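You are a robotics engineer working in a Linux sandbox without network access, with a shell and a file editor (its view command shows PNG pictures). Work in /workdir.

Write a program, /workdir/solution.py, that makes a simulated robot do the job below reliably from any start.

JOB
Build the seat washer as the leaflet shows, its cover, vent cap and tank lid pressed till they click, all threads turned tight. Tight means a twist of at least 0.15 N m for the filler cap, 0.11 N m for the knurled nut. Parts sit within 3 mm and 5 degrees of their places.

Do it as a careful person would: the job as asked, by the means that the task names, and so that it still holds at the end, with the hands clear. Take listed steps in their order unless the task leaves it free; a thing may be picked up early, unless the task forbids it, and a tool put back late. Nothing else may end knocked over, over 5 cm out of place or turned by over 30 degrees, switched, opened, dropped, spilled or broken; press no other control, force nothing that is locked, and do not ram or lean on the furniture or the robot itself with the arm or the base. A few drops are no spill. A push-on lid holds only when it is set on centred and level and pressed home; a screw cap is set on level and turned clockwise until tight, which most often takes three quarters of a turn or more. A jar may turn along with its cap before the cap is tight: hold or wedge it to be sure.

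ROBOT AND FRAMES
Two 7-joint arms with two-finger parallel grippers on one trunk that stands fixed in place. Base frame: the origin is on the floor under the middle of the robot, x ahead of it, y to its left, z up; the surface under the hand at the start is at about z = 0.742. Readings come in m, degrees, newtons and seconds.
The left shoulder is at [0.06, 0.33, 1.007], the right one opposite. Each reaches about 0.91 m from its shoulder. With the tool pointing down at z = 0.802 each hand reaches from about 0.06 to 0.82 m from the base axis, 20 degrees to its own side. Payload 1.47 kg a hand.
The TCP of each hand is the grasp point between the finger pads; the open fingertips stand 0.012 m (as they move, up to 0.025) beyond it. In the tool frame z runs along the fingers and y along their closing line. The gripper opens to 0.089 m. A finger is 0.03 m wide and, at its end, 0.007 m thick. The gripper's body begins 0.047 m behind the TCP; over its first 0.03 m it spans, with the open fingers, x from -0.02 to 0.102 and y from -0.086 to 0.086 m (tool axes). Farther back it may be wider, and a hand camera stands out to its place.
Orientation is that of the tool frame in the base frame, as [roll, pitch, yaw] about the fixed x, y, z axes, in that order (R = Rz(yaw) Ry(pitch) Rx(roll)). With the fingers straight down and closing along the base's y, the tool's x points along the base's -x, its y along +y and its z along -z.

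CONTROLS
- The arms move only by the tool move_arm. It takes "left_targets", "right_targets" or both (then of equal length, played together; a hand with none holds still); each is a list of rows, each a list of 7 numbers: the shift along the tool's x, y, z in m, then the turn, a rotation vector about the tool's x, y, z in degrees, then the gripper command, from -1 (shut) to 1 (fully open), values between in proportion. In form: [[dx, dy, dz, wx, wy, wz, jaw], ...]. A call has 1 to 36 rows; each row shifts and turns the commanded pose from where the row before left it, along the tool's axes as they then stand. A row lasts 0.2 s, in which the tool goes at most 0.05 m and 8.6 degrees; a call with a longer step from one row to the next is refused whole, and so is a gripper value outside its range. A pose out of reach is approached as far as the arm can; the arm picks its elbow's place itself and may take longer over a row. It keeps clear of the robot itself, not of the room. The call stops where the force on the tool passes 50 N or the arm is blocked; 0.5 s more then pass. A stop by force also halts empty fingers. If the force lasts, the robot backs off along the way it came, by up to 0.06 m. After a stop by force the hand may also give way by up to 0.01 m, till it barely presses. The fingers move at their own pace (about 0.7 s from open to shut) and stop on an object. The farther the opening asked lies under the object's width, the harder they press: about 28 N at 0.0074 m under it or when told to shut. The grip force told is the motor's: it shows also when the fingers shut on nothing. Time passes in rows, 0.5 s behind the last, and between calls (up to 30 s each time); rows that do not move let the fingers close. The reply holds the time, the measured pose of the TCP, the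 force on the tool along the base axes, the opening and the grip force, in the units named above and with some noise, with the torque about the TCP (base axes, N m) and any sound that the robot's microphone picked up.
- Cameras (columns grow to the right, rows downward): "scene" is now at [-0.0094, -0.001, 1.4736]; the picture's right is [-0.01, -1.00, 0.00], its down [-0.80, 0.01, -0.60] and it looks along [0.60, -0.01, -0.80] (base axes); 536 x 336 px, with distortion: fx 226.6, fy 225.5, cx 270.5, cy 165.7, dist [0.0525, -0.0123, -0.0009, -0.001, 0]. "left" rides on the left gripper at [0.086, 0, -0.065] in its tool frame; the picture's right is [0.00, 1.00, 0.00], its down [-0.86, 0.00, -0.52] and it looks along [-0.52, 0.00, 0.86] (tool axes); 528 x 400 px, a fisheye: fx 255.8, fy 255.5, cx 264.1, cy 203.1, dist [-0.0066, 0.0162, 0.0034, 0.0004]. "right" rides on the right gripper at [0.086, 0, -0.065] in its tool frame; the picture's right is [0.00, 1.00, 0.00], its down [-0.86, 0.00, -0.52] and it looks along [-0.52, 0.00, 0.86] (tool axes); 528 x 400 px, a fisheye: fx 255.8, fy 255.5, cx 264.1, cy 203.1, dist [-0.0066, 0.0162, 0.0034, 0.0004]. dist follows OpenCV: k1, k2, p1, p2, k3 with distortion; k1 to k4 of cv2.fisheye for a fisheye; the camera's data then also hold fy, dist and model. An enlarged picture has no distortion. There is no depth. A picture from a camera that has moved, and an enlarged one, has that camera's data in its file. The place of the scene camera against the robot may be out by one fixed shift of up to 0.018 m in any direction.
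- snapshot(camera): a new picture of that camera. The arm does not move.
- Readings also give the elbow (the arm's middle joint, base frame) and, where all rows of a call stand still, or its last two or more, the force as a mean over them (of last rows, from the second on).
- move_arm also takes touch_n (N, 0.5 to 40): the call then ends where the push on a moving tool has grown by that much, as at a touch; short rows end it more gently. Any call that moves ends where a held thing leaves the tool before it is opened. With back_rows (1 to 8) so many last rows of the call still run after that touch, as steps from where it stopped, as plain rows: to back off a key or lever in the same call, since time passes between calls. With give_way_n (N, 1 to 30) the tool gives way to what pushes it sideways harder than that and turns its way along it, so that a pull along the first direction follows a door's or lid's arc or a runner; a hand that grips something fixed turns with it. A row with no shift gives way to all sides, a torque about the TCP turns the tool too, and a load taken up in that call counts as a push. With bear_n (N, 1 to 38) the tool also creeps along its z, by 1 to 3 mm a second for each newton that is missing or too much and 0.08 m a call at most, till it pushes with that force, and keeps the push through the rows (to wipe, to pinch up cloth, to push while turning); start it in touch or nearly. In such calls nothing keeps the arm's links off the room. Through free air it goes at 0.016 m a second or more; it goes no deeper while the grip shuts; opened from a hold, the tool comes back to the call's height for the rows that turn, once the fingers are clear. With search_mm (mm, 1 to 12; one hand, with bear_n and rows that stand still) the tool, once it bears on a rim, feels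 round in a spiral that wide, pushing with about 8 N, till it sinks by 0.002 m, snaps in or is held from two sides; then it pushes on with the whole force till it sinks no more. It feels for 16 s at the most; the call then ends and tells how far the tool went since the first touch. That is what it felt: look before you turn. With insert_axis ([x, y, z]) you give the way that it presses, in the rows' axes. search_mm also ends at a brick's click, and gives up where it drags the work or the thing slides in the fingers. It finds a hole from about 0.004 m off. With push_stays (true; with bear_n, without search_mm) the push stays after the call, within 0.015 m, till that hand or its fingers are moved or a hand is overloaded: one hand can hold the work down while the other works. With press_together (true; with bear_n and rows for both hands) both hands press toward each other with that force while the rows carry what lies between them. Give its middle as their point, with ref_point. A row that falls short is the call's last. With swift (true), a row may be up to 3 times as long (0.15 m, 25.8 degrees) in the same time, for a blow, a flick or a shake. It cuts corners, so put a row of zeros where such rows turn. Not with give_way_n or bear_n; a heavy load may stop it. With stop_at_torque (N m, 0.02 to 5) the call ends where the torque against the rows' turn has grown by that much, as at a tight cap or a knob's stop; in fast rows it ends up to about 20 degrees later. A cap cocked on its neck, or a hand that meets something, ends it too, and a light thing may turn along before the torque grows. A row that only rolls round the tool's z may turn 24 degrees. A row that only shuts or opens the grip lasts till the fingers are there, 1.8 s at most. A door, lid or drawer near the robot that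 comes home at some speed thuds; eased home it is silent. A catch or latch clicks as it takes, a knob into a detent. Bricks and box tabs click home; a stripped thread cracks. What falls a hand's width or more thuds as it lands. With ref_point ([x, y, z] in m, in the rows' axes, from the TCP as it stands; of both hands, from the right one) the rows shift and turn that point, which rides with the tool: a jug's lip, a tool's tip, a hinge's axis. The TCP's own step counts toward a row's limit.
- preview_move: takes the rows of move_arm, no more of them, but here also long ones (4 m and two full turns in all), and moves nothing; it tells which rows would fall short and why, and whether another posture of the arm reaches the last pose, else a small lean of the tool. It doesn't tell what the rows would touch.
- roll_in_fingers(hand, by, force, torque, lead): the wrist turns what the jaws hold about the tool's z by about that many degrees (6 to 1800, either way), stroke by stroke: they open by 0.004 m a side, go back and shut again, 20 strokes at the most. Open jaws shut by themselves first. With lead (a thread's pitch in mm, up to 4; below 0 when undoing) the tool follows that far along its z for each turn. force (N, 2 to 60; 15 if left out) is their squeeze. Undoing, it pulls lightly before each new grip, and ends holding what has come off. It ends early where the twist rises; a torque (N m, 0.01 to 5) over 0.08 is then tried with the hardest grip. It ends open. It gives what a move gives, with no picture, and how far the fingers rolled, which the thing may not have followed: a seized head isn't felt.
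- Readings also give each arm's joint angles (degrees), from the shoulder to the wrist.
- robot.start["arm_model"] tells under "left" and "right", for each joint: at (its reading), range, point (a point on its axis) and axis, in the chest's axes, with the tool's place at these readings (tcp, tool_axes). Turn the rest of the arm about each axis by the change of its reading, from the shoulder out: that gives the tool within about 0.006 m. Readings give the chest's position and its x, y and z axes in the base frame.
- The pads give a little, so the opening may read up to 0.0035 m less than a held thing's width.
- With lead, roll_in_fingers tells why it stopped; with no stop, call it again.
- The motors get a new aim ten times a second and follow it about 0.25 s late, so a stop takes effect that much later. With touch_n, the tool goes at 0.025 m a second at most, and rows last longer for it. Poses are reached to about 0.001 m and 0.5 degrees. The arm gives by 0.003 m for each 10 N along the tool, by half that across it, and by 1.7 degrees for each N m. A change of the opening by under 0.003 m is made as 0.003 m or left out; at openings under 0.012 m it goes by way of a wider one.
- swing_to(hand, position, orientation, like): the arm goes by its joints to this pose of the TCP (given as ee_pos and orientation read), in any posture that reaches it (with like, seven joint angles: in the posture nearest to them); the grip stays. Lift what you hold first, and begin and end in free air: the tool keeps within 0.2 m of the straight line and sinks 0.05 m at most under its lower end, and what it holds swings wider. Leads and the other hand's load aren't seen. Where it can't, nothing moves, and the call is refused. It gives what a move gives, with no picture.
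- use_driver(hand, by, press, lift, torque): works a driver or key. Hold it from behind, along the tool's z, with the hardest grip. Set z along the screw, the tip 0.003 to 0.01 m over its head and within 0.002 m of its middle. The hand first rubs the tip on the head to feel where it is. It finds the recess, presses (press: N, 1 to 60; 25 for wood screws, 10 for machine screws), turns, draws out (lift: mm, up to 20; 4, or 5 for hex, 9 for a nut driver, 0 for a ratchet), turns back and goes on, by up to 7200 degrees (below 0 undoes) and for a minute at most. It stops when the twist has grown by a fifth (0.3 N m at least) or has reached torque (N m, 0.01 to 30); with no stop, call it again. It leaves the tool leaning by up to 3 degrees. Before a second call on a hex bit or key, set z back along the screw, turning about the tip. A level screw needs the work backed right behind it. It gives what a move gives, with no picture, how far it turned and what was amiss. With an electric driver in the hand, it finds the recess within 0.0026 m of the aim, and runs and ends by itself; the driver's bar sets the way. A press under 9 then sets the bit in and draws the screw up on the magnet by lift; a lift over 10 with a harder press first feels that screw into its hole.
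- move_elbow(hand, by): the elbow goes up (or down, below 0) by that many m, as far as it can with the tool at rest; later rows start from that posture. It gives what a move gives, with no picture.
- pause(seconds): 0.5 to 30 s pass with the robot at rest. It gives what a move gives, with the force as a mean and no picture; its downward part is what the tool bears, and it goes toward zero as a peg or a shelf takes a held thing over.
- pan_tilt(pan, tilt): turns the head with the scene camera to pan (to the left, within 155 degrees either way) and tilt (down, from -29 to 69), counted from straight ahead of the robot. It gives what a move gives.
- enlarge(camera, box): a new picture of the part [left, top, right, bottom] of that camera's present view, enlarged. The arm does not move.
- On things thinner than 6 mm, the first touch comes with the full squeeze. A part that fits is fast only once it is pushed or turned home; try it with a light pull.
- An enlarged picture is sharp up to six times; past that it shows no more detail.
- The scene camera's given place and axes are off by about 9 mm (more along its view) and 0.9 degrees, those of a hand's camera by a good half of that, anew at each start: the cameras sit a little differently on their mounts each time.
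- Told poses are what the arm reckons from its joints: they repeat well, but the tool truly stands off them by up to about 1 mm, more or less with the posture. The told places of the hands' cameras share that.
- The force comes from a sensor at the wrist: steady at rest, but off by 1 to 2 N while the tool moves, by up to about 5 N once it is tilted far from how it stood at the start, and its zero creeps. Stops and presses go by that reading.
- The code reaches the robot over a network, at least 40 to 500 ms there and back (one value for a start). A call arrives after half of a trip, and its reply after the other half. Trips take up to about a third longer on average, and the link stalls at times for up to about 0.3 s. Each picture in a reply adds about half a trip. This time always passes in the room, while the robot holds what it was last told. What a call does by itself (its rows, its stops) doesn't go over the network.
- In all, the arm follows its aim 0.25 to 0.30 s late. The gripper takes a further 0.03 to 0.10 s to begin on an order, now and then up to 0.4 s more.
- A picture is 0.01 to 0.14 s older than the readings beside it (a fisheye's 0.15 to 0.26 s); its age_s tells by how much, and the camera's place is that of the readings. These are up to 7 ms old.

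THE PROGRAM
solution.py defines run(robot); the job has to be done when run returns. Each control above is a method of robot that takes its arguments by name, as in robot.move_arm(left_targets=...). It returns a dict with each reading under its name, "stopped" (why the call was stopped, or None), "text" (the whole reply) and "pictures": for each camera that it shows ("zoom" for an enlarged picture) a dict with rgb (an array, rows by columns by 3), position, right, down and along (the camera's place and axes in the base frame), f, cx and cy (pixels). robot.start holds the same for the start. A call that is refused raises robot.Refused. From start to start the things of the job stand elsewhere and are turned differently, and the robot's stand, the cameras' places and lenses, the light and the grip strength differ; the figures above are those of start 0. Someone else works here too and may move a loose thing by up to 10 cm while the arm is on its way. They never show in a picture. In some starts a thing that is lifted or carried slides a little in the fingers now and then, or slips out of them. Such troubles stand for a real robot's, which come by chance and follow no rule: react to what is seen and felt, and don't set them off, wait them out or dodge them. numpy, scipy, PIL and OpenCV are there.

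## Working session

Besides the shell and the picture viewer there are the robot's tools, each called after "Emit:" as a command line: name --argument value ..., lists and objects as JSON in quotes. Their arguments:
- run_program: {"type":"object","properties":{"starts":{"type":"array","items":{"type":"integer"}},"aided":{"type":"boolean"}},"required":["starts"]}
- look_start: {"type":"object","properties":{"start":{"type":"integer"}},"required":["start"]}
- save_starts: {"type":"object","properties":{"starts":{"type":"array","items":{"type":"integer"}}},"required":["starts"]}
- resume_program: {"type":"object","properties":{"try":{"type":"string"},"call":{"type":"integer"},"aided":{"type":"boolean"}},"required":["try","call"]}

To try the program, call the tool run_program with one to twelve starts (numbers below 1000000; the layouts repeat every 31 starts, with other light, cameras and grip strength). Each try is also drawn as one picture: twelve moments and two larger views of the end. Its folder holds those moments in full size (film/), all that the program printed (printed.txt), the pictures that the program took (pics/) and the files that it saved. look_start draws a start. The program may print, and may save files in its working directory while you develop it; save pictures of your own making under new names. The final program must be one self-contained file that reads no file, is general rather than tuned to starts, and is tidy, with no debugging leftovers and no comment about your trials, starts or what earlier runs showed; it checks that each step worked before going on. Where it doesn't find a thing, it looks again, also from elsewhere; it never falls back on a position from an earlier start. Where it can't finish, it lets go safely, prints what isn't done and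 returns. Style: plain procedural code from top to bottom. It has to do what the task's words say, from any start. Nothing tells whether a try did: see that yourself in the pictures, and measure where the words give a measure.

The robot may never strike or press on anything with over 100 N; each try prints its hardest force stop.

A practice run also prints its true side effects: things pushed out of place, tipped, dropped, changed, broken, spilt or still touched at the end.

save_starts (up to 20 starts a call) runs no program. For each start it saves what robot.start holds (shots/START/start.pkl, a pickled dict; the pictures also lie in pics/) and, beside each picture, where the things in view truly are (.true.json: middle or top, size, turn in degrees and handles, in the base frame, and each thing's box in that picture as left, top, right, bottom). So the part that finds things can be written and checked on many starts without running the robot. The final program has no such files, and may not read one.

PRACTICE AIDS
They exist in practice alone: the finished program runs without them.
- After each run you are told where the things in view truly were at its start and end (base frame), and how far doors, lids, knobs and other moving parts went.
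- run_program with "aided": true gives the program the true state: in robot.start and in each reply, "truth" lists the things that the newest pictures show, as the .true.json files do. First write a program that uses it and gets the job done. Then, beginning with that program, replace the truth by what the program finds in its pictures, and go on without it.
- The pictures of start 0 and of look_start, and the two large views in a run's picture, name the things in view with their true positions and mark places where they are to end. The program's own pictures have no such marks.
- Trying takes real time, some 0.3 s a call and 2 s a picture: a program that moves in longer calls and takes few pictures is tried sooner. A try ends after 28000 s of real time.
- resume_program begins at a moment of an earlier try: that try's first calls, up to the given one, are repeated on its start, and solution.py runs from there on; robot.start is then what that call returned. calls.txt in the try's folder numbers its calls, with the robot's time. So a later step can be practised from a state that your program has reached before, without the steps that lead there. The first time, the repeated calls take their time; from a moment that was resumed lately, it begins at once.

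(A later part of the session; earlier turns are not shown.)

```bash
cd /workdir; cat src/c_vision.py src/d_motion.py
```

```text
# ---------------------------------------------------------------- matching models to pictures
# A picture is an enlarged (pinhole) view with the camera's pose and the hand it rides on.

def pixels(picture, points):
    local = carry(inverse(picture["camera"]), points)
    return local[..., :2] / np.maximum(local[..., 2:], 1.0) * picture["f"] + picture["centre"]


def sample(image, at):
    at = np.asarray(at, np.float32)
    flat = at.reshape(-1, at.shape[-2], 2)
    found = [cv2.remap(image, flat[k:k + 30000], None, cv2.INTER_LINEAR, borderMode=cv2.BORDER_REPLICATE)
             for k in range(0, len(flat), 30000)]
    return np.concatenate(found).reshape(at.shape[:-1] + image.shape[2:])


def in_frame(picture, at):
    return ((at > 3) & (at < np.array(picture["rgb"].shape[1::-1]) - 4)).all(-1)


def pixels_per_mm(picture, point):
    return picture["f"] / max(carry(inverse(picture["camera"]), point)[2], 30)


def develop(picture):
    """Adds a smoothed copy with the shadows lifted, and its level of noise."""
    tone = cv2.GaussianBlur(16 * np.sqrt(picture["rgb"].astype(np.float32) + 8), (0, 0), 0.8)
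    noise = np.median(np.linalg.norm(np.diff(tone, axis=1), axis=2))
    return dict(picture, tone=tone, noise=max(noise, 0.6), fields={})


def unhidden(points, eye, model, pose, margin):
    """Which points are seen from the eye past a body, found by marching along the lines of sight."""
    points, eye = carry(inverse(pose), points), carry(inverse(pose), eye)
    ray, length = unit(eye - points), np.linalg.norm(eye - points, axis=1)
    to_middle = Z * model["height"] / 2 - points
    nearest = np.clip((to_middle * ray).sum(1), 0, length)
    size = span(model)
    live = np.flatnonzero(np.linalg.norm(to_middle - nearest[:, None] * ray, axis=1) < size)
    seen, gone = np.ones(len(points), bool), np.full(len(points), 0.8)
    for _ in range(45):
        if not len(live):
            break
        gap = distance(model["solids"], points[live] + ray[live] * gone[live, None])
        seen[live[gap < margin]] = False
        gone[live] += np.maximum(gap, 0.7)
        live = live[(gap >= margin) & (gone[live] < np.minimum(length[live] - 20, nearest[live] + size))]
    return seen


def outline(picture, model, pose, others):
    """The model's edge samples that the picture should show."""
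    eye = picture["camera"][:3, 3]
    edges = [model["edges"]]
    for radius, low, high, x, y in model["walls"]:
        local = carry(inverse(pose), eye) - (x, y, 0)
        if np.hypot(*local[:2]) > 1.5 * radius:
            for s in (-1, 1):
                a = np.arctan2(local[1], local[0]) + s * np.arccos(radius / np.hypot(*local[:2]))
                foot = radius * np.array([np.cos(a), np.sin(a), 0]) + (x, y, 0)
                edges.append(line(foot + Z * low, foot + Z * high, int(np.clip((high - low) / 3, 3, 20))))
    edges = np.vstack(edges)
    edges = edges[in_frame(picture, pixels(picture, carry(pose, edges[:, :3])))]
    if others is None:
        return edges
    edges = edges[unhidden(carry(pose, edges[:, :3]), eye, model, pose, -0.35)]
    for body, place in [(hand_shape(picture["gap"]), picture["tool"] @ FINGER_OFFSET), *others]:
        edges = edges[unhidden(carry(pose, edges[:, :3]), eye, body, place, -0.1)]
    return edges


def edge_normals(picture, pose, edges):
    at = pixels(picture, carry(pose, edges[:, :3]))
    along = unit(pixels(picture, carry(pose, edges[:, :3] + 0.1 * edges[:, 3:])) - at)
    return at, along[:, ::-1] * (1, -1)


def edge_field(picture, level):
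    """The direction of edges (as a doubled angle) in the picture made smaller by 2 ** (level / 2).

    If the picture has a gate, only edges beside it count.
    """
    if level not in picture["fields"]:
        factor = 2 ** (-level / 2)
        small = cv2.resize(picture["tone"], None, fx=factor, fy=factor, interpolation=cv2.INTER_AREA)
        dx, dy = cv2.Sobel(small, -1, 1, 0) / 8, cv2.Sobel(small, -1, 0, 1) / 8
        xx, yy, xy = (dx * dx).sum(2), (dy * dy).sum(2), (dx * dy).sum(2)
        field = np.dstack([xx - yy, 2 * xy]) / (xx + yy + 25 + 4 * np.median(xx + yy))[..., None]
        field[[0, -1]], field[:, [0, -1]] = 0, 0
        if "gate" in picture:
            field *= cv2.dilate(cv2.resize(picture["gate"], field.shape[1::-1], interpolation=cv2.INTER_AREA), None)[..., None]
        picture["fields"][level] = cv2.GaussianBlur(field, (0, 0), 0.7), factor
    return picture["fields"][level]


def sweep(pictures, model, poses, shifts, step, others=()):
    """Tries each pose with each shift and returns the one whose edges run most like the pictures', with its score."""
    best = (0, poses[0])
    for pose in poses:
        total, count = np.zeros(len(shifts)), 1
        for picture in pictures:
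            edges = outline(picture, model, pose, others)
            if len(edges) < 8:
                continue
            cell = step * pixels_per_mm(picture, carry(pose, Z * model["height"]))
            field, factor = edge_field(picture, max(0, int(round(2 * np.log2(cell / 1.3)))))
            at, normal = edge_normals(picture, pose, edges)
            apart = np.unique(np.round(at / cell / 1.5) @ (1, 4096), return_index=True)[1]
            wanted = np.c_[normal[:, 0] ** 2 - normal[:, 1] ** 2, 2 * normal[:, 0] * normal[:, 1]][apart]
            points, moves = carry(inverse(picture["camera"]) @ pose, edges[apart, :3]), shifts @ picture["camera"][:3, :3]
            x, y, z = (np.add.outer(moves[:, k], points[:, k], dtype=np.float32) for k in range(3))
            zoom, centre = np.float32(picture["f"] * factor) / z, np.float32((picture["centre"] + 0.5) * factor - 0.5)
            found = cv2.remap(field, x * zoom + centre[0], y * zoom + centre[1], cv2.INTER_LINEAR)
            total += found.reshape(len(shifts), -1) @ np.float32(wanted.ravel())
            count += len(apart)
        if total.max() / np.sqrt(count) > best[0]:
            best = (total.max() / np.sqrt(count), shift(*shifts[total.argmax()]) @ pose)
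    return best


def grid(step, *spans):
    """Shifts on a grid; each span is a direction and how far to go along it either way."""
    shifts = np.zeros((1, 3))
    for direction, reach in spans:
        count = int(np.ceil(reach / step))
        shifts = (shifts[:, None] + np.arange(-count, count + 1)[:, None] * step * direction).reshape(-1, 3)
    return shifts


def nearest_edges(picture, at, normal, window):
    """For each sample: how far along its normal the likeliest edge lies, in pixels, and its strength."""
    steps = np.arange(-np.ceil(window) - 1, np.ceil(window) + 1.1, 0.5)
    spots = at[:, None] + normal[:, None] * steps[:, None]
    along = normal[:, None, ::-1] * (1, -1)
    profile = sum(sample(picture["tone"], spots + k * along) for k in (-1.2, 0, 1.2)) / 3
    slope, steps = np.linalg.norm(profile[:, 2:] - profile[:, :-2], axis=2), steps[1:-1]
    peaks = (slope[:, 1:-1] > slope[:, :-2]) & (slope[:, 1:-1] >= slope[:, 2:])
    merit = peaks * np.minimum(slope[:, 1:-1], 25) ** 0.7 * np.exp(-1.5 * (steps[1:-1] / window) ** 2)
    rows, k = np.arange(len(at)), merit.argmax(1) + 1
    before, top, after = slope[rows, k - 1], slope[rows, k], slope[rows, k + 1]
    between = 0.25 * (before - after) / np.minimum(before - 2 * top + after, -1e-6)
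    return steps[k] + np.clip(between, -0.25, 0.25), top * (merit.max(1) > 0) / picture["noise"]


def refine(views, pose, slack, others=(), axes=np.eye(3), expected=None, windows=(1.5, 1.0, 0.6, 0.4, 0.4)):
    """Fits a pose to the edges in views, which are pairs of a picture and a model.

    slack tells how far the pose may stray from the expected one: three shifts along
    the axes and three turns about them. Returns the pose, the share of the model's
    edges that were found, and how many were in view.
    """
    expected = pose if expected is None else expected
    middle = Z * views[0][1]["height"] * 0.7
    share, count = 0.0, 0
    for window in windows:
        pivot, rows, found = carry(pose, middle), [], []
        for picture, model in views:
            edges = outline(picture, model, pose, others)
            if not len(edges):
                continue
            scale = pixels_per_mm(picture, pivot)
            at, normal = edge_normals(picture, pose, edges)
            miss, strength = nearest_edges(picture, at, normal, max(window * scale, 1.5))
            points = carry(pose, edges[:, :3])
            moves = [np.broadcast_to(a, points.shape) for a in axes.T] + [np.cross(np.radians(a), points - pivot) for a in axes.T]
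            slopes = np.array([((pixels(picture, points + 0.01 * m) - at) * normal).sum(1) * 100 for m in moves]).T
            scatter = np.hypot(0.3, 0.1 * scale)
            rows.append(np.c_[slopes / scatter, miss / scatter, np.clip((strength - 1.5) / 3, 0, 1)])
            found.append((strength > 2.2) & (np.abs(miss) < 2.5 * scatter))
        if not rows:
            return pose, 0.0, 0
        rows, found = np.vstack(rows), np.concatenate(found)
        share, count = found.mean(), len(found)
        slopes, miss, trust = rows[:, :6], rows[:, 6], rows[:, 7] * min(1, 60 / count)
        strayed = np.r_[(pivot - carry(expected, middle)) @ axes, turn_of(pose @ inverse(expected)) @ axes]
        stiffness, change = 1 / np.square(slack), np.zeros(6)
        for _ in range(6):
            weight = trust / (1 + ((miss - slopes @ change) / (1 + 2 * window)) ** 2) ** 2
            change = np.linalg.solve(slopes.T * weight @ slopes + np.diag(stiffness),
                                     slopes.T * weight @ miss - stiffness * strayed)
        pose = shift(*axes @ change[:3]) @ turn(axes @ change[3:], pivot) @ pose
    return pose, share, count


# ---------------------------------------------------------------- moving the arms

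SIDE = {"left": 1, "right": -1}
HIGH = 250    # the height over the table at which an empty hand travels
OVER_ALL = 130   # the height at which it clears any loose part
now = {}      # the robot, its last reply, the cameras' mounts, the openings asked for, what is held and was heard
things = {}   # name -> kind, pose and whether it has been fitted to the washer


class Trouble(Exception):
    """A step went wrong and has to be tried afresh."""


def call(control, **arguments):
    reply = getattr(now["robot"], control)(**arguments)
    if "clock" in reply:
        now["reply"] = reply
    now["heard"] += str(reply.get("heard") or "")
    return reply


def aim(hand):
    """The pose that the hand was last told, which its rows count from; it follows that more truly than it reads."""
    told = now["told"].get(hand)
    return told if told is not None and miss(hand, told) < 1.6 else tool(hand)


def tool(hand):
    pose = shift(*np.array(now["reply"][hand + "_ee_pos"]) * 1000)
    pose[:3, :3] = Rotation.from_euler("xyz", now["reply"][hand + "_orientation"], degrees=True).as_matrix()
    return pose


def opening(hand):
    return now["reply"][hand + "_finger_gap"] * 1000


def shoulder(hand):
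    return np.array([60, 330 * SIDE[hand], 1007])


def pointing(heading, tilt):
    """The fingers down with the camera toward the heading, and tilted to point that way."""
    return turn(Z * heading) @ turn(-Y * tilt) @ turn(X * 180)


def outward(hand, poses):
    """The bearing of the wrist from the shoulder."""
    return bearing((poses[..., :3, 3] - 247 * poses[..., :3, 2] - shoulder(hand)).T)


def wrist_roll(hand, poses):
    """How far the hand is rolled from the middle of its range, where the camera faces outward."""
    return wrap(bearing(poses[..., :3, 1].T) + 90 - outward(hand, poses))


def spare_reach(hand, poses):
    along = poses[..., :3, 2]
    to_wrist = poses[..., :3, 3] - 247 * along - shoulder(hand)
    height = (to_wrist * along).sum(-1)
    return 648.9 - np.hypot(np.linalg.norm(to_wrist - height[..., None] * along, axis=-1) - 76, height)


def leaned(hand, pose):
    """The pose, leaned outward about the TCP as far as it takes to reach it."""
    axis = np.cross(unit((pose[:3, 3] - shoulder(hand)) * (1, 1, 0)), Z)
    for _ in range(40):
        if spare_reach(hand, pose) > 6:
            break
        pose = turn(axis, pose[:3, 3]) @ pose
    return pose


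def roll_between(hand, start, end):
    """The turn about the upright from one pose to another, the way round that keeps the wrist off its stop."""
    roll = wrist_roll(hand, end) - wrist_roll(hand, start) + outward(hand, end) - outward(hand, start)
    return roll if abs(wrap(roll)) > 40 else wrap(roll)


def between(hand, start, end, share):
    roll = roll_between(hand, start, end)
    pose = turn(Z * roll * share) @ turn(turn_of(turn(-Z * roll) @ end @ inverse(start)) * share) @ start
    pose[:3, 3] = start[:3, 3] + share * (end[:3, 3] - start[:3, 3])
    return pose


def way(hand, start, end, step, bend):
    """The poses of the rows from start to end, at most step and bend apart."""
    count = int(max(np.linalg.norm(end[:3, 3] - start[:3, 3]) / step, abs(roll_between(hand, start, end)) / bend)) + 1
    while True:
        poses = [start] + [leaned(hand, between(hand, start, end, k / count)) for k in range(1, count)] + [end]
        if count > 100 or all(np.linalg.norm(turn_of(b @ inverse(a))) < bend for a, b in zip(poses, poses[1:])):
            return poses[1:]
        count += 1


def row(hand, change=np.eye(4)):
    jaw = np.clip(2 * now["asked"][hand] / FULLY_OPEN - 1, -1, 1)
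    return [float(value) for value in (*change[:3, 3] / 1000, *turn_of(change), jaw)]


def move(hand, *goals, step=45, bend=8.4, rest=0, **options):
    """Moves through the goals, then rests for some rows. Returns the reply."""
    poses = [aim(hand)]
    for goal in goals:
        poses += way(hand, poses[-1], goal, step, bend)
    rows = [row(hand, inverse(a) @ b) for a, b in zip(poses, poses[1:])] + [row(hand)] * rest
    for first in range(0, len(rows), 36):
        reply = call("move_arm", **{hand + "_targets": rows[first:first + 36]}, **options)
        if reply["stopped"]:
            break
    now["told"][hand] = None if reply["stopped"] else poses[-1]
    return reply


def miss(hand, goal):
    """How far the tool is from the goal, counting a degree as a millimetre."""
    change = inverse(tool(hand)) @ goal
    return np.linalg.norm(np.r_[change[:3, 3], turn_of(change)])


def go(hand, *goals, step=45, within=2, **options):
    """Moves through free air and makes sure that the tool has come that near the last goal."""
    for _ in range(3):
        stopped = move(hand, *goals, step=step, rest=2, **options)["stopped"]
        if now["held"] and not holding(now["held"].hand, now["held"].pinch):
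            raise Trouble("it slipped out of the fingers")
        if stopped and "left the tool" not in stopped:
            now["lost"] = "base"
            raise Trouble("the arm was stopped on its way")
        if not stopped:
            goals = goals[-1:]
            if miss(hand, goals[0]) < within:
                return
    if miss(hand, goals[-1]) > within + 2:
        raise Trouble("the arm can't reach there")


def lower(hand, *goals):
    """Lowers the open fingers, feeling for what might be in their way."""
    move(hand, *goals, step=5, rest=2, touch_n=5)
    if miss(hand, goals[-1]) > 3:
        raise Trouble("the fingers met something")


def holding(hand, pinch):
    least = max(pinch.width - pinch.squeeze - 1, 0.7 * pinch.width - 2)
    return least < opening(hand) < pinch.width + 3 and now["reply"][hand + "_grasp_force"] > 0.5


def grip(hand, *gaps):
    """Sets the fingers to one opening after the other and lets them come to rest."""
    rows = []
    for now["asked"][hand] in gaps:
        rows += [row(hand)] * 2
    call("move_arm", **{hand + "_targets": rows + [row(hand)]})


def take_hold(hand, pinch):
    """Shuts the fingers on something, the last of the way gently."""
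    grip(hand, max(pinch.width + 2, 13), pinch.width - pinch.squeeze)
    if not holding(hand, pinch):
        raise Trouble("the fingers missed it")


def raised(pose, by):
    return shift(z=by) @ pose


def at_height(hand, pose, height):
    return leaned(hand, raised(pose, FLOOR + height - pose[2, 3]))


def withdraw(hand):
    """Takes the empty hand straight up to where it can travel."""
    if tool(hand)[2, 3] < FLOOR + HIGH - 10:
        height = max(HIGH, tool(hand)[2, 3] - FLOOR + 60)
        go(hand, leaned(hand, raised(tool(hand), 60)), at_height(hand, tool(hand), height), within=20)


def swing_to(hand, pose):
    """Swings the hand by its joints to a pose, with the elbow up. Returns whether the arm found a way."""
    like = [-SIDE[hand] * outward(hand, pose), -10, 0, 100, 0, 60, SIDE[hand] * wrist_roll(hand, pose)]
    orientation = Rotation.from_matrix(pose[:3, :3]).as_euler("xyz", degrees=True)
    try:
        call("swing_to", hand=hand, position=(pose[:3, 3] / 1000).tolist(), orientation=orientation.tolist(),
             like=[float(angle) for angle in like])
    except now["robot"].Refused:
        return False
    now["told"][hand] = pose
    return True


def swing(hand, pose):
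    """Takes the empty hand high over the table to a pose, if need be in several stages."""
    withdraw(hand)
    for share in (0.5, 0.35, 0.65, 0.2):
        if swing_to(hand, pose):
            return
        swing_to(hand, leaned(hand, between(hand, tool(hand), pose, share)))
    go(hand, pose)


def park(hand):
    pose = shift(380, 500 * SIDE[hand], FLOOR + 300) @ pointing(0, 14)
    if miss(hand, pose) > 30:
        swing(hand, pose)


def other(hand):
    return "left" if hand == "right" else "right"


def take_turn(hand):
    """Gets the other hand out of this one's way."""
    park(other(hand))
```

```bash
cd /workdir; cat src/e_looking.py src/e_survey.py
```

```text
# ---------------------------------------------------------------- looking

FOUND, PLAINLY, CLEARLY = 0.4, 0.53, 0.75   # shares of a model's edges that a close look shows
SOFT = ("seal", "foam", "boot")             # the kinds that give in the fingers


def enlarged(hand, box, rows=None):
    zoom = call("enlarge", camera=hand, box=[int(side) for side in box])["pictures"]["zoom"]
    return develop({"rgb": zoom["rgb"][:rows], "f": zoom["f"], "centre": np.array([zoom["cx"], zoom["cy"]]),
                    "camera": tool(hand) @ now["mount"][hand], "tool": tool(hand), "gap": opening(hand),
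                    "mat": now["mat"].get(hand)})


def wide(hand):
    """A wide picture of what lies beyond the fingers. It also tells how the mat looks to that camera."""
    picture = enlarged(hand, (114, 0, 414, 300), 436)
    picture["mat"] = now["mat"][hand] = mat_colour(picture)
    return picture


def look(hand, point, size):
    """A picture round a point, size pixels of the fisheye wide."""
    local = carry(inverse(tool(hand) @ now["mount"][hand]), point)
    middle = (264, 203) + 256 * unit(local[:2]) * np.arctan2(np.hypot(*local[:2]), local[2])
    corner_at = np.clip(middle - size / 2, 0, (528 - size, 400 - size))
    return enlarged(hand, [*corner_at, *corner_at + size])


def calibrate(hand):
    """Finds where the camera truly sits on the hand, from the outline of the fingers at two openings."""
    now["mount"][hand] = CAMERA_MOUNT
    for x in (560, 620, 680):
        views = []
        for gap, box in ((20, (199, 180, 329, 310)), (FULLY_OPEN, (124, 190, 404, 400))):
            grip(hand, gap)
            views.append((dict(enlarged(hand, box), camera=CAMERA_MOUNT), hand_shape(opening(hand))))
        share, mount = mount_from(views)
        if share > CLEARLY:
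            now["mount"][hand] = mount
            return
        swing(hand, shift(x, 250 * SIDE[hand], FLOOR + HIGH) @ pointing(0, 30))
    raise Trouble(f"the {hand} camera doesn't show the fingers")


def mount_from(views):
    """The share of the fingers' edges that the views show, and the camera's pose on the hand that fits them best."""
    best = (0, np.eye(4))
    for depth in np.arange(-30, 31, 2.0):
        right, down, _ = CAMERA_MOUNT[:3, :3].T
        pose = shift(*unit(Z * fingertip(20) - CAMERA_MOUNT[:3, 3]) * depth)
        _, pose = sweep([views[0][0]], views[0][1], [pose], grid(0.8, (right, 20), (down, 20)), 0.8, None)
        pose, share, _ = refine(views, pose, (8, 8, 8, 0.8, 0.8, 0.8), None, expected=np.eye(4),
                                windows=(1.5, 1.5, 1.0, 0.6, 0.4, 0.3))
        if share > best[0]:
            best = (share, pose)
    return best[0], FINGER_OFFSET @ inverse(best[1]) @ CAMERA_MOUNT


def body(name):
    return SHAPES[things[name]["kind"]], things[name]["pose"]


def bodies(*without):
    return [body(name) for name in things if name not in without]


def middle_of(name):
    model, pose = body(name)
    return carry(pose, Z * model["height"] / 2)


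def relocate(name, pose):
    """Puts a thing at a new pose in the robot's mind; what is fitted to the base goes with it."""
    change = pose @ inverse(things[name]["pose"])
    things[name]["pose"] = pose
    if name == "base":
        for thing in things.values():
            if thing["fitted"]:
                thing["pose"] = change @ thing["pose"]


def sight(picture, name, reach, slack, least=0, step=0.7):
    """Looks for a thing within reach of where it is thought to be. Returns the share of its edges that were found."""
    model, pose = body(name)
    others = bodies(name)
    _, found = sweep([picture], model, [pose], grid(step, (X, reach), (Y, reach)), step, others)
    expected = shift(*(found - pose)[:3, 3] * (reach > 2)) @ pose
    found, share, count = refine([(picture, model)], found, slack, others, expected=expected)
    if count < 20 or share < max(least, FOUND):
        return 0
    relocate(name, found)
    return share


def sight_askew(picture, name, poses, rise, least):
    """Looks for a part that leans, or stands up to rise higher than in one of the poses."""
    model, others = SHAPES[things[name]["kind"]], bodies(name)
    poses = [turn(turn(Z * heading)[:3, 0] * lean, carry(pose, Z * model["height"] / 2)) @ pose for pose in poses
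             for lean in (0, 8, 16, 24) for heading in range(0, 360, 45 if lean else 360)]
    _, pose = sweep([picture], model, poses, grid(1.3, (X, 7), (Y, 7), (Z, rise / 2 + 2)) + Z * rise / 2, 1.3, others)
    pose, share, count = refine([(picture, model)], pose, (3, 3, 3, 6, 6, 3), others, windows=(2, 1.5, 1, 0.6, 0.4))
    if count < 20 or share < max(least, FOUND):
        return 0
    things[name]["pose"] = pose
    return share


def sight_held(picture, name, in_hand):
    """Finds how a part sits in the fingers; it may have slid along them or turned between them."""
    kind, others, hand_pose = things[name]["kind"], bodies(name), picture["tool"]
    squash = np.diag([1, min(picture["gap"] / now["held"].pinch.width, 1) if kind in SOFT else 1, 1, 1])
    views, axes, expected = [(picture, SHAPES[kind])], hand_pose[:3, :3], hand_pose @ squash @ in_hand
    pose, share, _ = refine(views, expected, (0.6, 0.3, 0.5, 0.5, 1, 1), others, axes, expected)
    pad = carry(hand_pose, Z * (fingertip(picture["gap"]) - 8))
    poses = [turn(axes[:, 1] * pitch, pad) @ expected for pitch in range(-24, 25, 4)]
    _, slid = sweep([picture], SHAPES[kind], poses, grid(1, (axes[:, 0], 12), (axes[:, 2], 14)), 1, others)
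    slid, slid_share, _ = refine(views, slid, (3, 0.3, 3, 0.5, 4, 1), others, axes)
    against_its_weight = (slid - expected)[2, 3] > 1.5
    if slid_share > share + (0.25 if against_its_weight else 0.08):
        pose, share = slid, slid_share
    things[name]["pose"] = hand_pose @ inverse(squash) @ inverse(hand_pose) @ pose
    things[name]["pose"][:3, :3] = Rotation.from_matrix(things[name]["pose"][:3, :3]).as_matrix()
    return share
# ---------------------------------------------------------------- finding the parts on the table
# How each kind looks from above, the easiest to find first: a ring (radius, height) on which it shows one colour,
# that colour (logarithms of red to green, blue to green and brightness, against the mat), and how much it glints.

LOOKS = {
    "base": (55, 24, (-0.57, 0.18, -0.57), 0.3),
    "clean": (22, 95, (-0.5, 0.44, -0.5), 0.4),
    "cover": (20, 50, (-0.65, 0.18, -0.55), 0.4),
    "waste": (20, 90, (-0.05, 0.1, -0.6), 0.3),
    "lid": (20, 12, (-0.06, 0.17, -0.9), 0.25),
    "boot": (15, 36, (-0.06, 0.17, -1.8), 0.4),
    "cap": (14, 24, (-0.38, 0.66, -0.55), 0.3),
    "foam": (14, 18, (0.04, -0.6, -0.05), 0.25),
    "float": (10, 18, (0.48, -0.5, -0.28), 0.25),
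    "seal": (9.5, 8.5, (0.68, -0.09, -0.57), 0.3),
    "vent": (24.5, 22, (-0.04, 0.13, 0.28), 0.25),
    "impeller": (18, 12, (-0.04, 0.12, 0.26), 0.25),
    "motor": (12, 54, (-0.05, 0.14, 0.05), 0.5),
    "strainer": (9, 23, (-0.05, 0.14, -0.15), 0.35),
    "stand": (13.5, 30, (0.15, -0.2, -0.2), 0.35),
    "nut": (7, 13, (0.15, -0.7, -0.3), 0.7),
    "nozzle": (3, 25, (-0.05, 0.14, -0.95), 0.45),
}
TABLE = grid(5, (X, 270), (Y, 500)) + (595, 0, FLOOR)   # the places that the hands can reach
VIEWPOINTS = ([(520, 220), (720, 220), (720, -40), (720, -300), (520, -300), (520, -40)],
              [(620, -400), (620, -170), (620, 80), (620, 340)])
ROUND_ABOUT = [(20, 0), (-80, 90), (110, -90)]          # viewpoints round one place
POSSIBLE, LIKELY, SURE = 0.26, 0.38, 0.42               # merits of a match in wide pictures


def mat_colour(picture):
    """The logarithms of the mat's colour; it is the warmest of the pale surfaces."""
    spots = np.log(cv2.GaussianBlur(picture["rgb"].astype(np.float32), (0, 0), 1.0) + 8)[::5, ::5].reshape(-1, 3)
    pale = spots[(np.ptp(spots, axis=1) < 0.5) & (spots[:, 1] > np.percentile(spots[:, 1], 90) - 0.5)]
    warmth = pale[:, 1] - pale[:, 2]
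    return np.median(pale[warmth >= np.percentile(warmth, 70)], 0)


def colours(picture):
    """The picture's colours measured against the mat."""
    if "colours" not in picture:
        tone = np.log(cv2.GaussianBlur(picture["rgb"].astype(np.float32), (0, 0), 1.0) + 8) - picture["mat"]
        picture["colours"] = np.dstack([tone[..., 0] - tone[..., 1], tone[..., 2] - tone[..., 1], tone.mean(2)])
    return picture["colours"]


def colour_match(picture, kind, tolerance=(1, 1, 1)):
    """For each pixel, how near its colour is to that of a kind of part."""
    colour, glint = LOOKS[kind][2:]
    leeway = np.array([0.06 + 0.25 * abs(colour[0]), 0.06 + 0.25 * abs(colour[1]), glint]) * tolerance
    return np.exp(-np.square((colours(picture) - colour) / leeway).sum(2) / 2).astype(np.float32)


def beyond_area(points):
    low, high = now["area"]
    return np.linalg.norm(np.maximum(np.maximum(low - points[..., :2], points[..., :2] - high), 0), axis=-1)


def likeness(pictures, kind, points, radius):
    """For each point, how far a ring round it shows a patch of the colour of that kind of part."""
    spots = points[:, None] + np.vstack([ring(radius, 0, 8), ring(SHAPES[kind]["radius"] + 12, 0, 8)])[:, :3]
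    total, count = 0, 0.5
    for picture in pictures:
        at = pixels(picture, spots)
        seen, found = in_frame(picture, at[:, :8]).all(1), sample(colour_match(picture, kind), at)
        total, count = total + seen * (found[:, :8].mean(1) - 0.5 * found[:, 8:].mean(1)), count + seen
    return np.maximum(total / count, 0) * np.exp(-(beyond_area(points) / 110) ** 2)


def strongest(patch, points, size):
    """The strength and the middle of the strongest patch of colour, which is then wiped out."""
    strength, middle = patch.max(), points[patch.argmax()]
    for _ in range(3):
        near = np.linalg.norm((points - middle)[:, :2], axis=1) < size + 4
        middle = np.average(points[near], 0, patch[near] ** 2 + 1e-9)
    patch[near | (patch == strength)] = 0
    return strength, middle


def on_its_side(model):
    return shift(z=model["radius"]) @ turn(Y * 90) @ shift(z=-model["height"] / 2)


def postures(kind, spacing):
    """The ways in which a part can rest on a place, turned in steps of about that many mm at its rim."""
    model = SHAPES[kind]
    yaws = np.linspace(0, 360, 2 * int(np.pi * model["radius"] / spacing), endpoint=False)
    if kind == "base":
        return [turn(Z * yaw) for yaw in yaws]
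    if kind == "cover":
        return [np.eye(4)] + [turn(Z * yaw) @ on_its_side(model) for yaw in yaws]
    if kind in OBLONG:
        return [turn(Z * yaw) for yaw in yaws[yaws < 180]]
    return [np.eye(4)]


def search(pictures, kind, places, others):
    """The likeliest pose of a part at one of the places, beside the things already known, and its merit."""
    model, (radius, height, _, _) = SHAPES[kind], LOOKS[kind]
    patch = likeness(pictures, kind, places + Z * height, radius)
    for other_model, pose in others:
        if not (kind == "nozzle" and other_model is SHAPES["stand"]):
            live = np.flatnonzero(patch > 0.02)
            gaps = distance(other_model["solids"], carry(inverse(pose), places[live] + Z * 6))
            patch[live[gaps < radius]] = 0
    size = model["height"] / 2 if kind == "cover" else model["radius"]
    step, reach = max(2, size / 30), min(5 + size / 4, 25)
    shifts, rests = grid(step, (X, reach), (Y, reach)), postures(kind, 2.5 * step)
    best, least = (0, None), max(0.04, patch.max() / 5)
    for batch in range(8):
        guesses = []
        while patch.max() > least and len(guesses) < min(60 / len(rests), 3 + 4 * batch):
            strength, place = strongest(patch, places, size)
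            poses = [shift(*place) @ rest for rest in rests]
            guesses.append((sweep(pictures, model, poses, shifts, step, None)[0] * strength ** 0.3, strength, poses))
        for _, strength, poses in sorted(guesses, key=lambda guess: -guess[0])[:2]:
            _, rough = sweep(pictures, model, poses, shifts, step)
            fine, share, count = refine([(picture, model) for picture in pictures], rough, (5, 5, 2, 0.3, 0.3, 8), others,
                                        windows=(2 * step, 1.5 * step, 2, 1.5))
            was, middle = carry(rough, Z * model["height"] / 2), carry(fine, Z * model["height"] / 2)
            pose = shift(*(middle - was)[:2]) @ turn(Z * turn_of(fine @ inverse(rough))[2], was) @ rough
            best = max(best, (share * strength ** 0.3 * min(1, count / 60), pose), key=lambda found: found[0])
        if best[0] > SURE + 0.06 * max(2 - batch, 0):
            break
    return best


def kind_of(name):
    return name.split()[-1]


def redness(pictures, point):
    return sum(sample(colours(picture), pixels(picture, point[None]))[0, 0] for picture in pictures)


def turn_end_for_end(pictures, slack, windows):
    """Tells by its lip which way round the cover lies. Returns whether that is not as it was thought."""
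    model, pose = body("cover")
    merits = []
    for way_round in [pose] + [pose @ shift(z=length) @ turn(X * 180) for length in (90, 97, 104)]:
        way_round, share, count = refine([(picture, model) for picture in pictures], way_round, slack, bodies("cover"), windows=windows)
        lip = carry(way_round, ring(21, 102)[:, :3])
        tints = np.concatenate([sample(colours(picture), pixels(picture, lip))[in_frame(picture, pixels(picture, lip)), 0]
                                for picture in pictures] + [[0]])
        merits.append((count * (share - 0.4) * np.mean(tints < LOOKS["cover"][2][0] / 2), way_round))
    if DEBUG: note('   ends', [round(merit[0], 1) for merit in merits])
    best = max(range(len(merits)), key=lambda k: merits[k][0])
    if best:
        things["cover"]["pose"] = merits[best][1]
    return best > 0


def find(name, pictures, places, least):
    """Searches the pictures for a loose thing and notes its pose if the match is good enough."""
    others = [body(known) for known in things if known != name and not things[known]["fitted"]]
    merit, pose = search(pictures, kind_of(name), places, others)
    if merit <= least:
        return False
    if name == "base":   # its ends look alike: the red switch tells them apart, and later how it stood before
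        pose = max(pose, pose @ turn(Z * 180), key=lambda way_round: way_round[:3, 0] @ things[name]["pose"][:3, 0]
                   if name in things else redness(pictures, carry(way_round, (*SWITCH, 28))))
    if name == "nozzle" and "stand" in things and np.linalg.norm((pose - things["stand"]["pose"])[:2, 3]) < 12:
        pose = shift(z=5) @ pose
    things.setdefault(name, {"kind": kind_of(name), "pose": pose, "fitted": False})
    relocate(name, pose)
    if name == "cover" and lying(pose):
        turn_end_for_end(pictures, (5, 5, 1, 0.3, 0.3, 4), (4, 3, 2, 1.5))
    return True


def places_round(name):
    return grid(5, (X, 140), (Y, 140)) + (*middle_of(name)[:2], FLOOR)


def hover(hand, x, y):
    """Takes a hand's camera high over a place on the table."""
    pose = pointing(0, 14)
    pose[:3, 3] = (np.clip(x, 440, 740), y, FLOOR + 358) - pose[:3, :3] @ CAMERA_MOUNT[:3, 3]
    take_turn(hand)
    swing(hand, leaned(hand, pose))
    grip(hand, FULLY_OPEN)


def overview(x, y):
    hand = "left" if y > 90 else "right"
    hover(hand, x, y)
    return wide(hand)


def views_round(point, size=None):
    """Pictures of a point from three sides, wide ones unless a size is given."""
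    hand, pictures = "left" if point[1] > 0 else "right", []
    for offset in ROUND_ABOUT:
        hover(hand, *point[:2] + offset)
        pictures.append(look(hand, point, size) if size else wide(hand))
    return pictures


def survey():
    """Finds everything on the table; for what is in doubt it looks again from other places, and then closely."""
    names = [name for kind in LOOKS for name in (("first seal", "second seal") if kind == "seal" else (kind,))]
    now["area"], pictures = (TABLE[:, :2].min(0), TABLE[:, :2].max(0)), []
    for viewpoints in VIEWPOINTS:
        if all(name in things or name == "stand" for name in names):
            break
        pictures += [overview(*viewpoint) for viewpoint in viewpoints]
        for name in names:
            if name not in things and find(name, pictures, TABLE, POSSIBLE if name == "stand" else LIKELY):
                note_area()
    if not ("base" in things or find("base", pictures, TABLE, POSSIBLE)):
        raise Trouble("the base is nowhere to be seen")
    for step in STEPS:
        if step.name not in things and find_fallen(step.name, pictures, TABLE):
            note_area()


def note_area():
    """Once most things are known, notes the area over which they are spread."""
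    if len(things) > 9:
        middles = np.array([middle_of(name)[:2] for name in things])
        now["area"] = (middles.min(0) - 30, middles.max(0) + 30)


def any_way_up(kind):
    """The ways in which a part can be turned about its middle, about 15 degrees apart."""
    return [turn(Z * heading) @ turn(Y * lean) @ turn(Z * spin) @ shift(z=-SHAPES[kind]["height"] / 2)
            for lean in range(0, 91 if kind in EITHER_WAY else 181, 15)
            for heading in np.linspace(0, 360, int(23.5 * np.sin(np.radians(lean))) + 1, endpoint=False)
            for spin in range(0, 180 if kind in OBLONG else 1, 30 if lean % 180 else 15)]


def gap_to(others, points):
    """How far points are from the table and the things on it."""
    return np.min([points[:, 2] - FLOOR] + [distance(model["solids"], carry(inverse(pose), points)) for model, pose in others], 0)


def best_few(pictures, model, poses, shifts, step, count):
    """The poses that match best, each at its best shift."""
    matches = sorted((sweep(pictures, model, [pose], shifts, step) for pose in poses), key=lambda match: -match[0])
    return [pose for _, pose in matches[:count]]


def either_way(pictures, kind, pose, others, windows):
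    """Fits a part near a pose, and also turned over; the better fit shows more edges than chance would."""
    model, fits = SHAPES[kind], []
    for _ in range(2):
        fits.append(refine([(picture, model) for picture in pictures], pose, (4, 4, 4, 8, 8, 8), others, windows=windows))
        pose = fits[0][0] @ turn(Y * 180, Z * TURNING_POINTS.get(kind, model["height"] / 2))
    if kind in EITHER_WAY:
        return min(fits, key=lambda fit: lean_of(fit[0]))
    return max(fits, key=lambda fit: fit[2] * (fit[1] - 0.2))


def search_fallen(pictures, kind, middle, others):
    """The likeliest pose of a part that rests any way up near a point, and the share of its edges that were found."""
    model, size = SHAPES[kind], span(SHAPES[kind])
    pictures = [dict(picture, gate=colour_match(picture, kind, (1.7, 1.7, 3))) for picture in pictures]
    step, poses = max(1.5, size / 10), [shift(*middle) @ way_up for way_up in any_way_up(kind)]
    on_table = [raised(pose, FLOOR + 1 - lowest(model, pose)) for pose in poses]
    guesses = (best_few(pictures, model, on_table, grid(step, (X, size + 6), (Y, size + 6)), step, 20)
               + best_few(pictures, model, poses, grid(step, (X, 5 * step), (Y, 5 * step), (Z, 5 * step)), step, 20))
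    step, fits = 0.7 * step, []
    nudges = [np.eye(4)] + [turn(sign * 5 * axis, Z * model["height"] / 2) for sign in (1, -1) for axis in (X, Y, Z)]
    shifts = grid(step, (X, step), (Y, step), (Z, 2 * step))
    guesses = [sweep(pictures, model, [pose @ nudge for nudge in nudges], shifts, step) for pose in guesses]
    for _, pose in sorted(guesses, key=lambda guess: -guess[0])[:10]:
        pose, share, count = either_way(pictures, kind, pose, others, (2 * step, 1.5 * step, step, 1.5, 1, 0.7))
        twin = any(body is model and np.linalg.norm((place - pose)[:3, 3]) < 10 for body, place in others)
        if -7 < gap_to(others, carry(pose, model["edges"][:, :3])).min() < 8 and not twin:
            fits.append((count * (share - 0.25), share * min(1, count / 100), pose))
    return max(fits, key=lambda fit: fit[0], default=(0, 0, None))[1:]


def rested(model, pose):
    """The pose of a part that is near the table, set down on it."""
    if lowest(model, pose) > FLOOR + 7:
        return pose
    if lean_of(pose) < 6:
        return levelled(raised(pose, FLOOR - pose[2, 3]))
    return raised(pose, FLOOR - lowest(model, pose))


def find_fallen(name, pictures, places):
    """Looks closely at the patches of a part's colour, for it may have toppled or landed on something."""
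    kind, others, best = kind_of(name), bodies(name), (0, None)
    points, size = (places[::2, None] + Z * np.arange(5, 170, 10)[:, None]).reshape(-1, 3), span(SHAPES[kind])
    points = points[np.abs(gap_to(others, points) - size / 2 - 3) < size / 2]
    patch = likeness(pictures, kind, points, 0.6 * LOOKS[kind][0])
    middles = [middle for strength, middle in (strongest(patch, points, size) for _ in range(5)) if strength > 0.05]
    if name in things and places is not TABLE:
        middles.insert(2, middle_of(name))
    for middle in middles:
        if best[0] < CLEARLY - 0.1:
            closer = views_round(middle, min(2.2 * size + 70, 220))
            best = max(best, search_fallen(closer, kind, middle, others), key=lambda found: found[0])
    if best[0] > PLAINLY - 0.05:
        things[name] = {"kind": kind, "pose": rested(SHAPES[kind], best[1]), "fitted": False}
    return best[0] > PLAINLY - 0.05


def seek(name):
    """Looks for a thing that isn't where it was: first round that place, then all over the table."""
    pictures, can_fall = [], name != "base"
    if name in things:
        places, pictures = places_round(name), views_round(middle_of(name))
        keep_track(pictures[0], name)
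        if find_fallen(name, pictures, places) if can_fall else find(name, pictures, places, SURE):
            return
    pictures += [overview(*viewpoint) for viewpoint in VIEWPOINTS[0]]
    if not (can_fall and find_fallen(name, pictures, TABLE) or find(name, pictures, TABLE, POSSIBLE)):
        raise Trouble("it is nowhere to be seen")


def keep_track(picture, but=None):
    """Notes the new places of loose things that have been moved. Returns whether there are any."""
    moved = False
    for name in [name for name in things if not things[name]["fitted"] and name != but]:
        model, pose = body(name)
        if in_frame(picture, pixels(picture, middle_of(name))) and len(outline(picture, model, pose, bodies(name))) > 40:
            _, pose = sweep([picture], model, [pose], grid(2, (X, 6), (Y, 6)), 2)
            share = refine([(picture, model)], pose, (3, 3, 2, 0.3, 0.3, 3), bodies(name), windows=(4, 2, 1.5))[1]
            before = middle_of(name)
            if share < 0.5 and find(name, [picture], places_round(name), max(share + 0.1, SURE)):
                moved |= np.linalg.norm(middle_of(name) - before) > 8
    return moved
```

```bash
cd /workdir; cat src/f_planning.py
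```

```text
# ---------------------------------------------------------------- planning
# The ways to pinch each kind of part, the best first: its width there, the heights over its foot between which the
# pads touch it, the bearing of the line that the fingers close along (None: any), and how far they squeeze.

Pinch = namedtuple("Pinch", "width low high closing squeeze")
PINCHES = {
    "seal": [Pinch(25.8, 1.2, 8.5, None, 2.8)],
    "boot": [Pinch(42.6, 26, 36, None, 11)],
    "motor": [Pinch(35.6, 35, 54, None, 8), Pinch(35.6, 10, 35, None, 8)],
    "impeller": [Pinch(46.8, 1.5, 12, None, 8)],
    "nut": [Pinch(21.6, 5, 13, None, 14)],
    "cover": [Pinch(58, 74, 97, None, 8)],
    "foam": [Pinch(43.6, 9, 18, None, 10)],
    "vent": [Pinch(58.4, 4, 21, None, 8)],
    "clean": [Pinch(58.6, 68, 95, 0, 8), Pinch(32, 98, 114, None, 8)],
    "strainer": [Pinch(30.8, 16, 23, None, 6)],
    "cap": [Pinch(41.6, 5, 23, None, 8)],
    "waste": [Pinch(59, 70, 96, 0, 8), Pinch(9, 71, 87, None, 9)],
    "float": [Pinch(29.8, 5, 18, None, 6)],
    "lid": [Pinch(16.3, 14, 27.5, 0, 8), Pinch(52.4, 14, 27.5, 90, 8)],
    "nozzle": [Pinch(54.2, 62, 80, 0, 8), Pinch(16.3, 62, 80, 90, 8)],
}
LEEWAY = 14           # how much wider than a part the fingers are opened round it
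EASY, HARD = 36, 60   # the costs of a plan that needs no second thought, and of one that is a last resort

# A plan takes a part from its start to a goal with one hand; hold is the tool's pose in the part's frame.
Plan = namedtuple("Plan", "cost name hand pinch hold start goal", defaults=[None] * 6)


def hold(pinch, spin, tilt):
    """The tool's pose on a standing part. A tilted pad is set off so that its low corner does the holding."""
    aside = np.clip(0.4 * tilt, -12, 12) * (pinch.high - pinch.low < 15)
    tip = pinch.low + (15 - abs(aside)) * np.sin(np.radians(abs(tilt)))
    middle = (tip + pinch.high) / 2
    depth = (middle - tip) / np.cos(np.radians(tilt))
    return shift(z=middle) @ pointing(spin, tilt) @ shift(aside, 0, depth - fingertip(pinch.width))


def side_hold(pinch, spin, tilt, lean, headroom):
    """The tool's pose on a toppled part, which leans that far and has that much room under the pads."""
    deep = pinch.high - pinch.low > 20
    past, slant = 14 if deep else 5, np.radians(abs(lean - abs(tilt)))
    lift = max(past * np.cos(slant) + 15.5 * np.sin(slant) + 1.5 - headroom, 0)
    up = turn(-Y * np.sign(tilt) * lean)[:3, 2]
    return (turn(Z * spin) @ shift(*up * lift) @ shift(z=pinch.high - (17 if deep else 5)) @ pointing(0, tilt)
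            @ shift(z=past - fingertip(pinch.width)))


def face_hold(pinch, radius, spin, aside):
    """The tool's pose on the two faces of a round part that lies on its side."""
    return shift(z=pinch.width / 2) @ turn(Z * spin) @ turn(X * 90) @ shift(aside, 0, min(radius - 6, 7) - fingertip(pinch.width))


def squared(pose, kind):
    """The pose of a part that leans, set upright about its middle; the fingers needn't lean with it."""
    half = SHAPES[kind]["height"] / 2
    return pose if lying(pose) else levelled(pose @ shift(z=half)) @ shift(z=-half)


def room(poses, gap, others):
    """For each pose of the tool, how near the hand comes to the other things."""
    balls = hand_balls(gap)
    points = np.einsum("nij,bj->nbi", poses[:, :3, :3], balls[:, :3]) + poses[:, None, :3, 3]
    nearest = np.full(points.shape[:2], 40.0)
    for model, pose in others:
        local = carry(inverse(pose), points)
        near = ((np.hypot(local[..., 0], local[..., 1]) < model["radius"] + balls[:, 3] + 40)
                & (local[..., 2] < model["height"] + balls[:, 3] + 40))
        gaps = distance(model["solids"], local[near]) - np.broadcast_to(balls[:, 3], near.shape)[near]
        nearest[near] = np.minimum(nearest[near], gaps)
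    over_table = np.where(balls[:, 3] > 5, points[..., 2] - balls[:, 3] - FLOOR, 40)
    return np.minimum(nearest, over_table).min(1)


def trespass(poses):
    """How far the hand stands out over the area of the parts, where it isn't known what stands."""
    balls = hand_balls(60)
    points = np.einsum("nij,bj->nbi", poses[:, :3, :3], balls[:, :3]) + poses[:, None, :3, 3]
    low, high = now["area"]
    beyond = np.maximum(np.maximum(low[1] - points[..., 1], points[..., 1] - high[1]), points[..., 0] - high[0])
    return np.maximum(beyond + balls[:, 3] - 0.5 * np.maximum(points[..., 2] - FLOOR - 150, 0), 0).max(1)


def view_blocked(poses, point, others):
    """For each pose of the tool, whether something stands between its camera and a point."""
    eyes = (poses @ CAMERA_MOUNT)[:, None, :3, 3]
    points = point + (eyes - point) * np.linspace(0.3, 0.9, 7)[:, None]
    return np.min([distance(model["solids"], carry(inverse(pose), points)).min(1) for model, pose in others], 0) < 2


def costs(hand, poses, gap, others, point, rise, ease):
    """How bad each pose of the tool is for working at a point, coming from rise above it; a tilt of ease costs one."""
    reach = np.minimum(spare_reach(hand, poses), spare_reach(hand, raised(poses, rise)))
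    roll, tilt = np.abs(wrist_roll(hand, poses)), np.degrees(np.arccos(np.clip(-poses[:, 2, 2], -1, 1)))
    live = (reach > 4) & (roll < 150) & (np.abs(poses[:, 2, 1]) < 0.2) & (tilt < 76)
    cost = np.where(live, (tilt / ease) ** 2 + (tilt > 2) + (roll / 90) ** 3 + 60 / np.maximum(reach, 1), np.inf)
    if live.any():
        poses = poses[live]
        free = np.min([room(raised(poses, by), gap, others) for by in (0, rise / 2, rise)], 0)
        cost[live] += (np.where(free > 0.5, 60 / (np.maximum(free, 0) + 1), np.inf) + trespass(poses) / 5
                       + 6 * view_blocked(poses, point, others))
    return cost


def cheapest(plans):
    return min(plans, key=lambda plan: plan.cost, default=Plan(np.inf))


def ways_to_hold(kind, start, goal):
    """Lists of holds, one for each way round a part, with their pinch, their angles and what speaks against them."""
    model, ways = SHAPES[kind], []
    for rank, pinch in enumerate(PINCHES[kind]):
        spins = np.arange(0, 360, 15) if pinch.closing is None else np.array([pinch.closing - 90, pinch.closing + 90])
        if lying(start):
            lean, headroom = lean_of(start), carry(start, Z * pinch.high)[2] - lowest(model, start)
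            ways += [([side_hold(pinch, spin, sign * tilt, lean, headroom) for spin in spins], pinch, spins, 8 * rank)
                     for tilt in (lean + lean_of(goal)) / 2 + np.array([0, 15, -15, 30, -25]) for sign in (1, -1)]
        else:
            ways += [([hold(pinch, spin, tilt) for spin in spins], pinch, spins, 8 * rank) for tilt in sorted(range(-40, 41, 4), key=abs)]
    if lying(start) and lying(goal) and model["height"] < 40 and kind not in OBLONG:
        pinch, spins = Pinch(model["height"], 0, model["height"], None, 6), np.arange(0, 360, 10)
        ways += [([face_hold(pinch, model["radius"], spin, aside) for spin in spins], pinch, spins, 12) for aside in (0, 9, -9)]
    return ways


def plan_move(name, start, goal, rise, others):
    """Chooses the hand and its hold on a part, and which way round the part is to come to its goal."""
    kind, best = things[name]["kind"], Plan(np.inf)
    start = squared(start, kind)
    ease = 25 if lying(start) else 8.5
    for holds, pinch, spins, penalty in ways_to_hold(kind, start, goal):
        holds = np.array(holds)
        if not lying(start) and 2 * (angle_between(holds[0, :3, 2], -Z) / ease) ** 2 + penalty > best.cost:
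            continue
        fits = room(raised(holds, FLOOR + 500), pinch.width + LEEWAY, [(SHAPES[kind], shift(z=FLOOR + 500))]) > 1
        allowed = fits[:, None] & ((spins[:, None] - spins) % (180 if kind in OBLONG else 1) == 0)
        for hand in SIDE:
            taking = costs(hand, start @ holds, pinch.width + LEEWAY + 4, others, carry(start, Z * pinch.high), 40, ease)
            if taking.min() < best.cost:
                leaving = costs(hand, goal @ holds, pinch.width + 8, others, carry(goal, Z * rise), rise + 8, ease)
                both = np.where(allowed, taking[:, None] + leaving, np.inf) + penalty
                first, last = np.unravel_index(both.argmin(), both.shape)
                best = cheapest([best, Plan(both.min(), name, hand, pinch, holds[first], start,
                                            goal @ holds[last] @ inverse(holds[first]))])
    return best


def free_places(name, others):
    """A few places among the parts where there is room to set one down, those that both hands reach first."""
    radius, (low, high) = SHAPES[things[name]["kind"]]["radius"], now["area"]
    places = grid(15, (X, 300), (Y, 500)) + (*(low + high) / 2, FLOOR)
    places = places[((places[:, :2] > low + 20 + radius) & (places[:, :2] < high - 20 - radius)).all(1)]
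    free = np.min([distance(model["solids"], carry(inverse(pose), places + Z * 15)) for model, pose in others], 0) - radius
    reach = np.array([np.linalg.norm((places - shoulder(hand))[:, :2], axis=1) for hand in SIDE])
    worth = np.minimum(free, 45) - np.maximum(reach.max(0) - 660, 0) / 8 - np.maximum(reach.min(0) - 660, 0)
    chosen = []
    for k in np.argsort(-worth):
        if free[k] > 12 and len(chosen) < 6 and all(np.linalg.norm(places[k] - place) > 50 for place in chosen):
            chosen.append(places[k])
    return chosen


def plan_relay(name, goal, rise, others, keep_off=()):
    """Plans to set a part down on a free place from which it is easier to take to its goal.

    A toppled part that can't be stood up from where it lies is first laid down pointing another way.
    """
    kind, start, best = things[name]["kind"], things[name]["pose"], Plan(np.inf)
    places, model = free_places(name, [*others, *keep_off]), SHAPES[kind]
    stops = [shift(*place) @ turn(Z * yaw) for place in places for yaw in range(0, 180 if kind in OBLONG else 1, 45)]
    if lying(start):
        as_it_lies = kind in OBLONG or lean_of(start) < 130 and lowest(model, start) < FLOOR + 1
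        rest = shift(*-middle_of(name)[:2], -lowest(model, start)) @ start if as_it_lies else on_its_side(model)
        stops += [shift(*place) @ turn(Z * (heading - bearing(rest[:3, 2]))) @ rest
                  for place in places for heading in (120, 180, 240, 60, -60, 0)]
    for stop in stops:
        if best.cost > EASY - 6 and (not lying(stop) or clearance(name, stop, others) > 8):
            there = plan_move(name, start, stop, 20, others)
            if there.cost < best.cost:
                upright = levelled(shift(*carry(stop, Z * model["height"] / 2)[:2], FLOOR) @ turn(Z * bearing(stop[:3, 0])))
                onward = plan_move(name, stop, upright, 20, others) if lying(stop) else plan_move(name, stop, goal, rise, others)
                best = cheapest([best, there._replace(cost=max(there.cost, onward.cost) + 6 * lying(stop))])
    return best


def clearance(name, pose, others):
    points = carry(pose, SHAPES[things[name]["kind"]]["edges"][:, :3])
    return min(distance(model["solids"], carry(inverse(place), points)).min() for model, place in others)


def plan_part(step, others):
    """Plans to take a step's part to its place, or else to a better start. Returns whether it gets to its place too."""
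    goal = place_of(step)
    direct = plan_move(step.name, things[step.name]["pose"], goal, step.entry, others)
    if direct.cost > EASY:
        relay = plan_relay(step.name, goal, step.entry, others)
        if relay.cost < direct.cost - 10:
            return relay, False
    return direct, True


def plan_step(step):
    """The next move toward a step; where its part is hemmed in, that is to set a neighbour aside."""
    plan, final = plan_part(step, bodies(step.name))
    round_it = (shape([tube(90, 0, 100)], [ring(90, 0)]), shift(*middle_of(step.name)[:2], FLOOR))
    for later in STEPS[STEPS.index(step) + 1:]:
        if plan.cost > HARD and later.name in things and np.linalg.norm(middle_of(later.name) - middle_of(step.name)) < 190:
            without = plan_part(step, bodies(step.name, later.name))[0]
            if without.cost < plan.cost - 15:
                aside = plan_relay(later.name, place_of(later), later.entry, bodies(later.name), [round_it])
                if aside.cost < plan.cost - 15:
                    plan, final = aside._replace(cost=max(aside.cost, without.cost)), False
    if not np.isfinite(plan.cost):
        now["lost"] = step.name
        raise Trouble("no hand can get at it")
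    return plan, final
```

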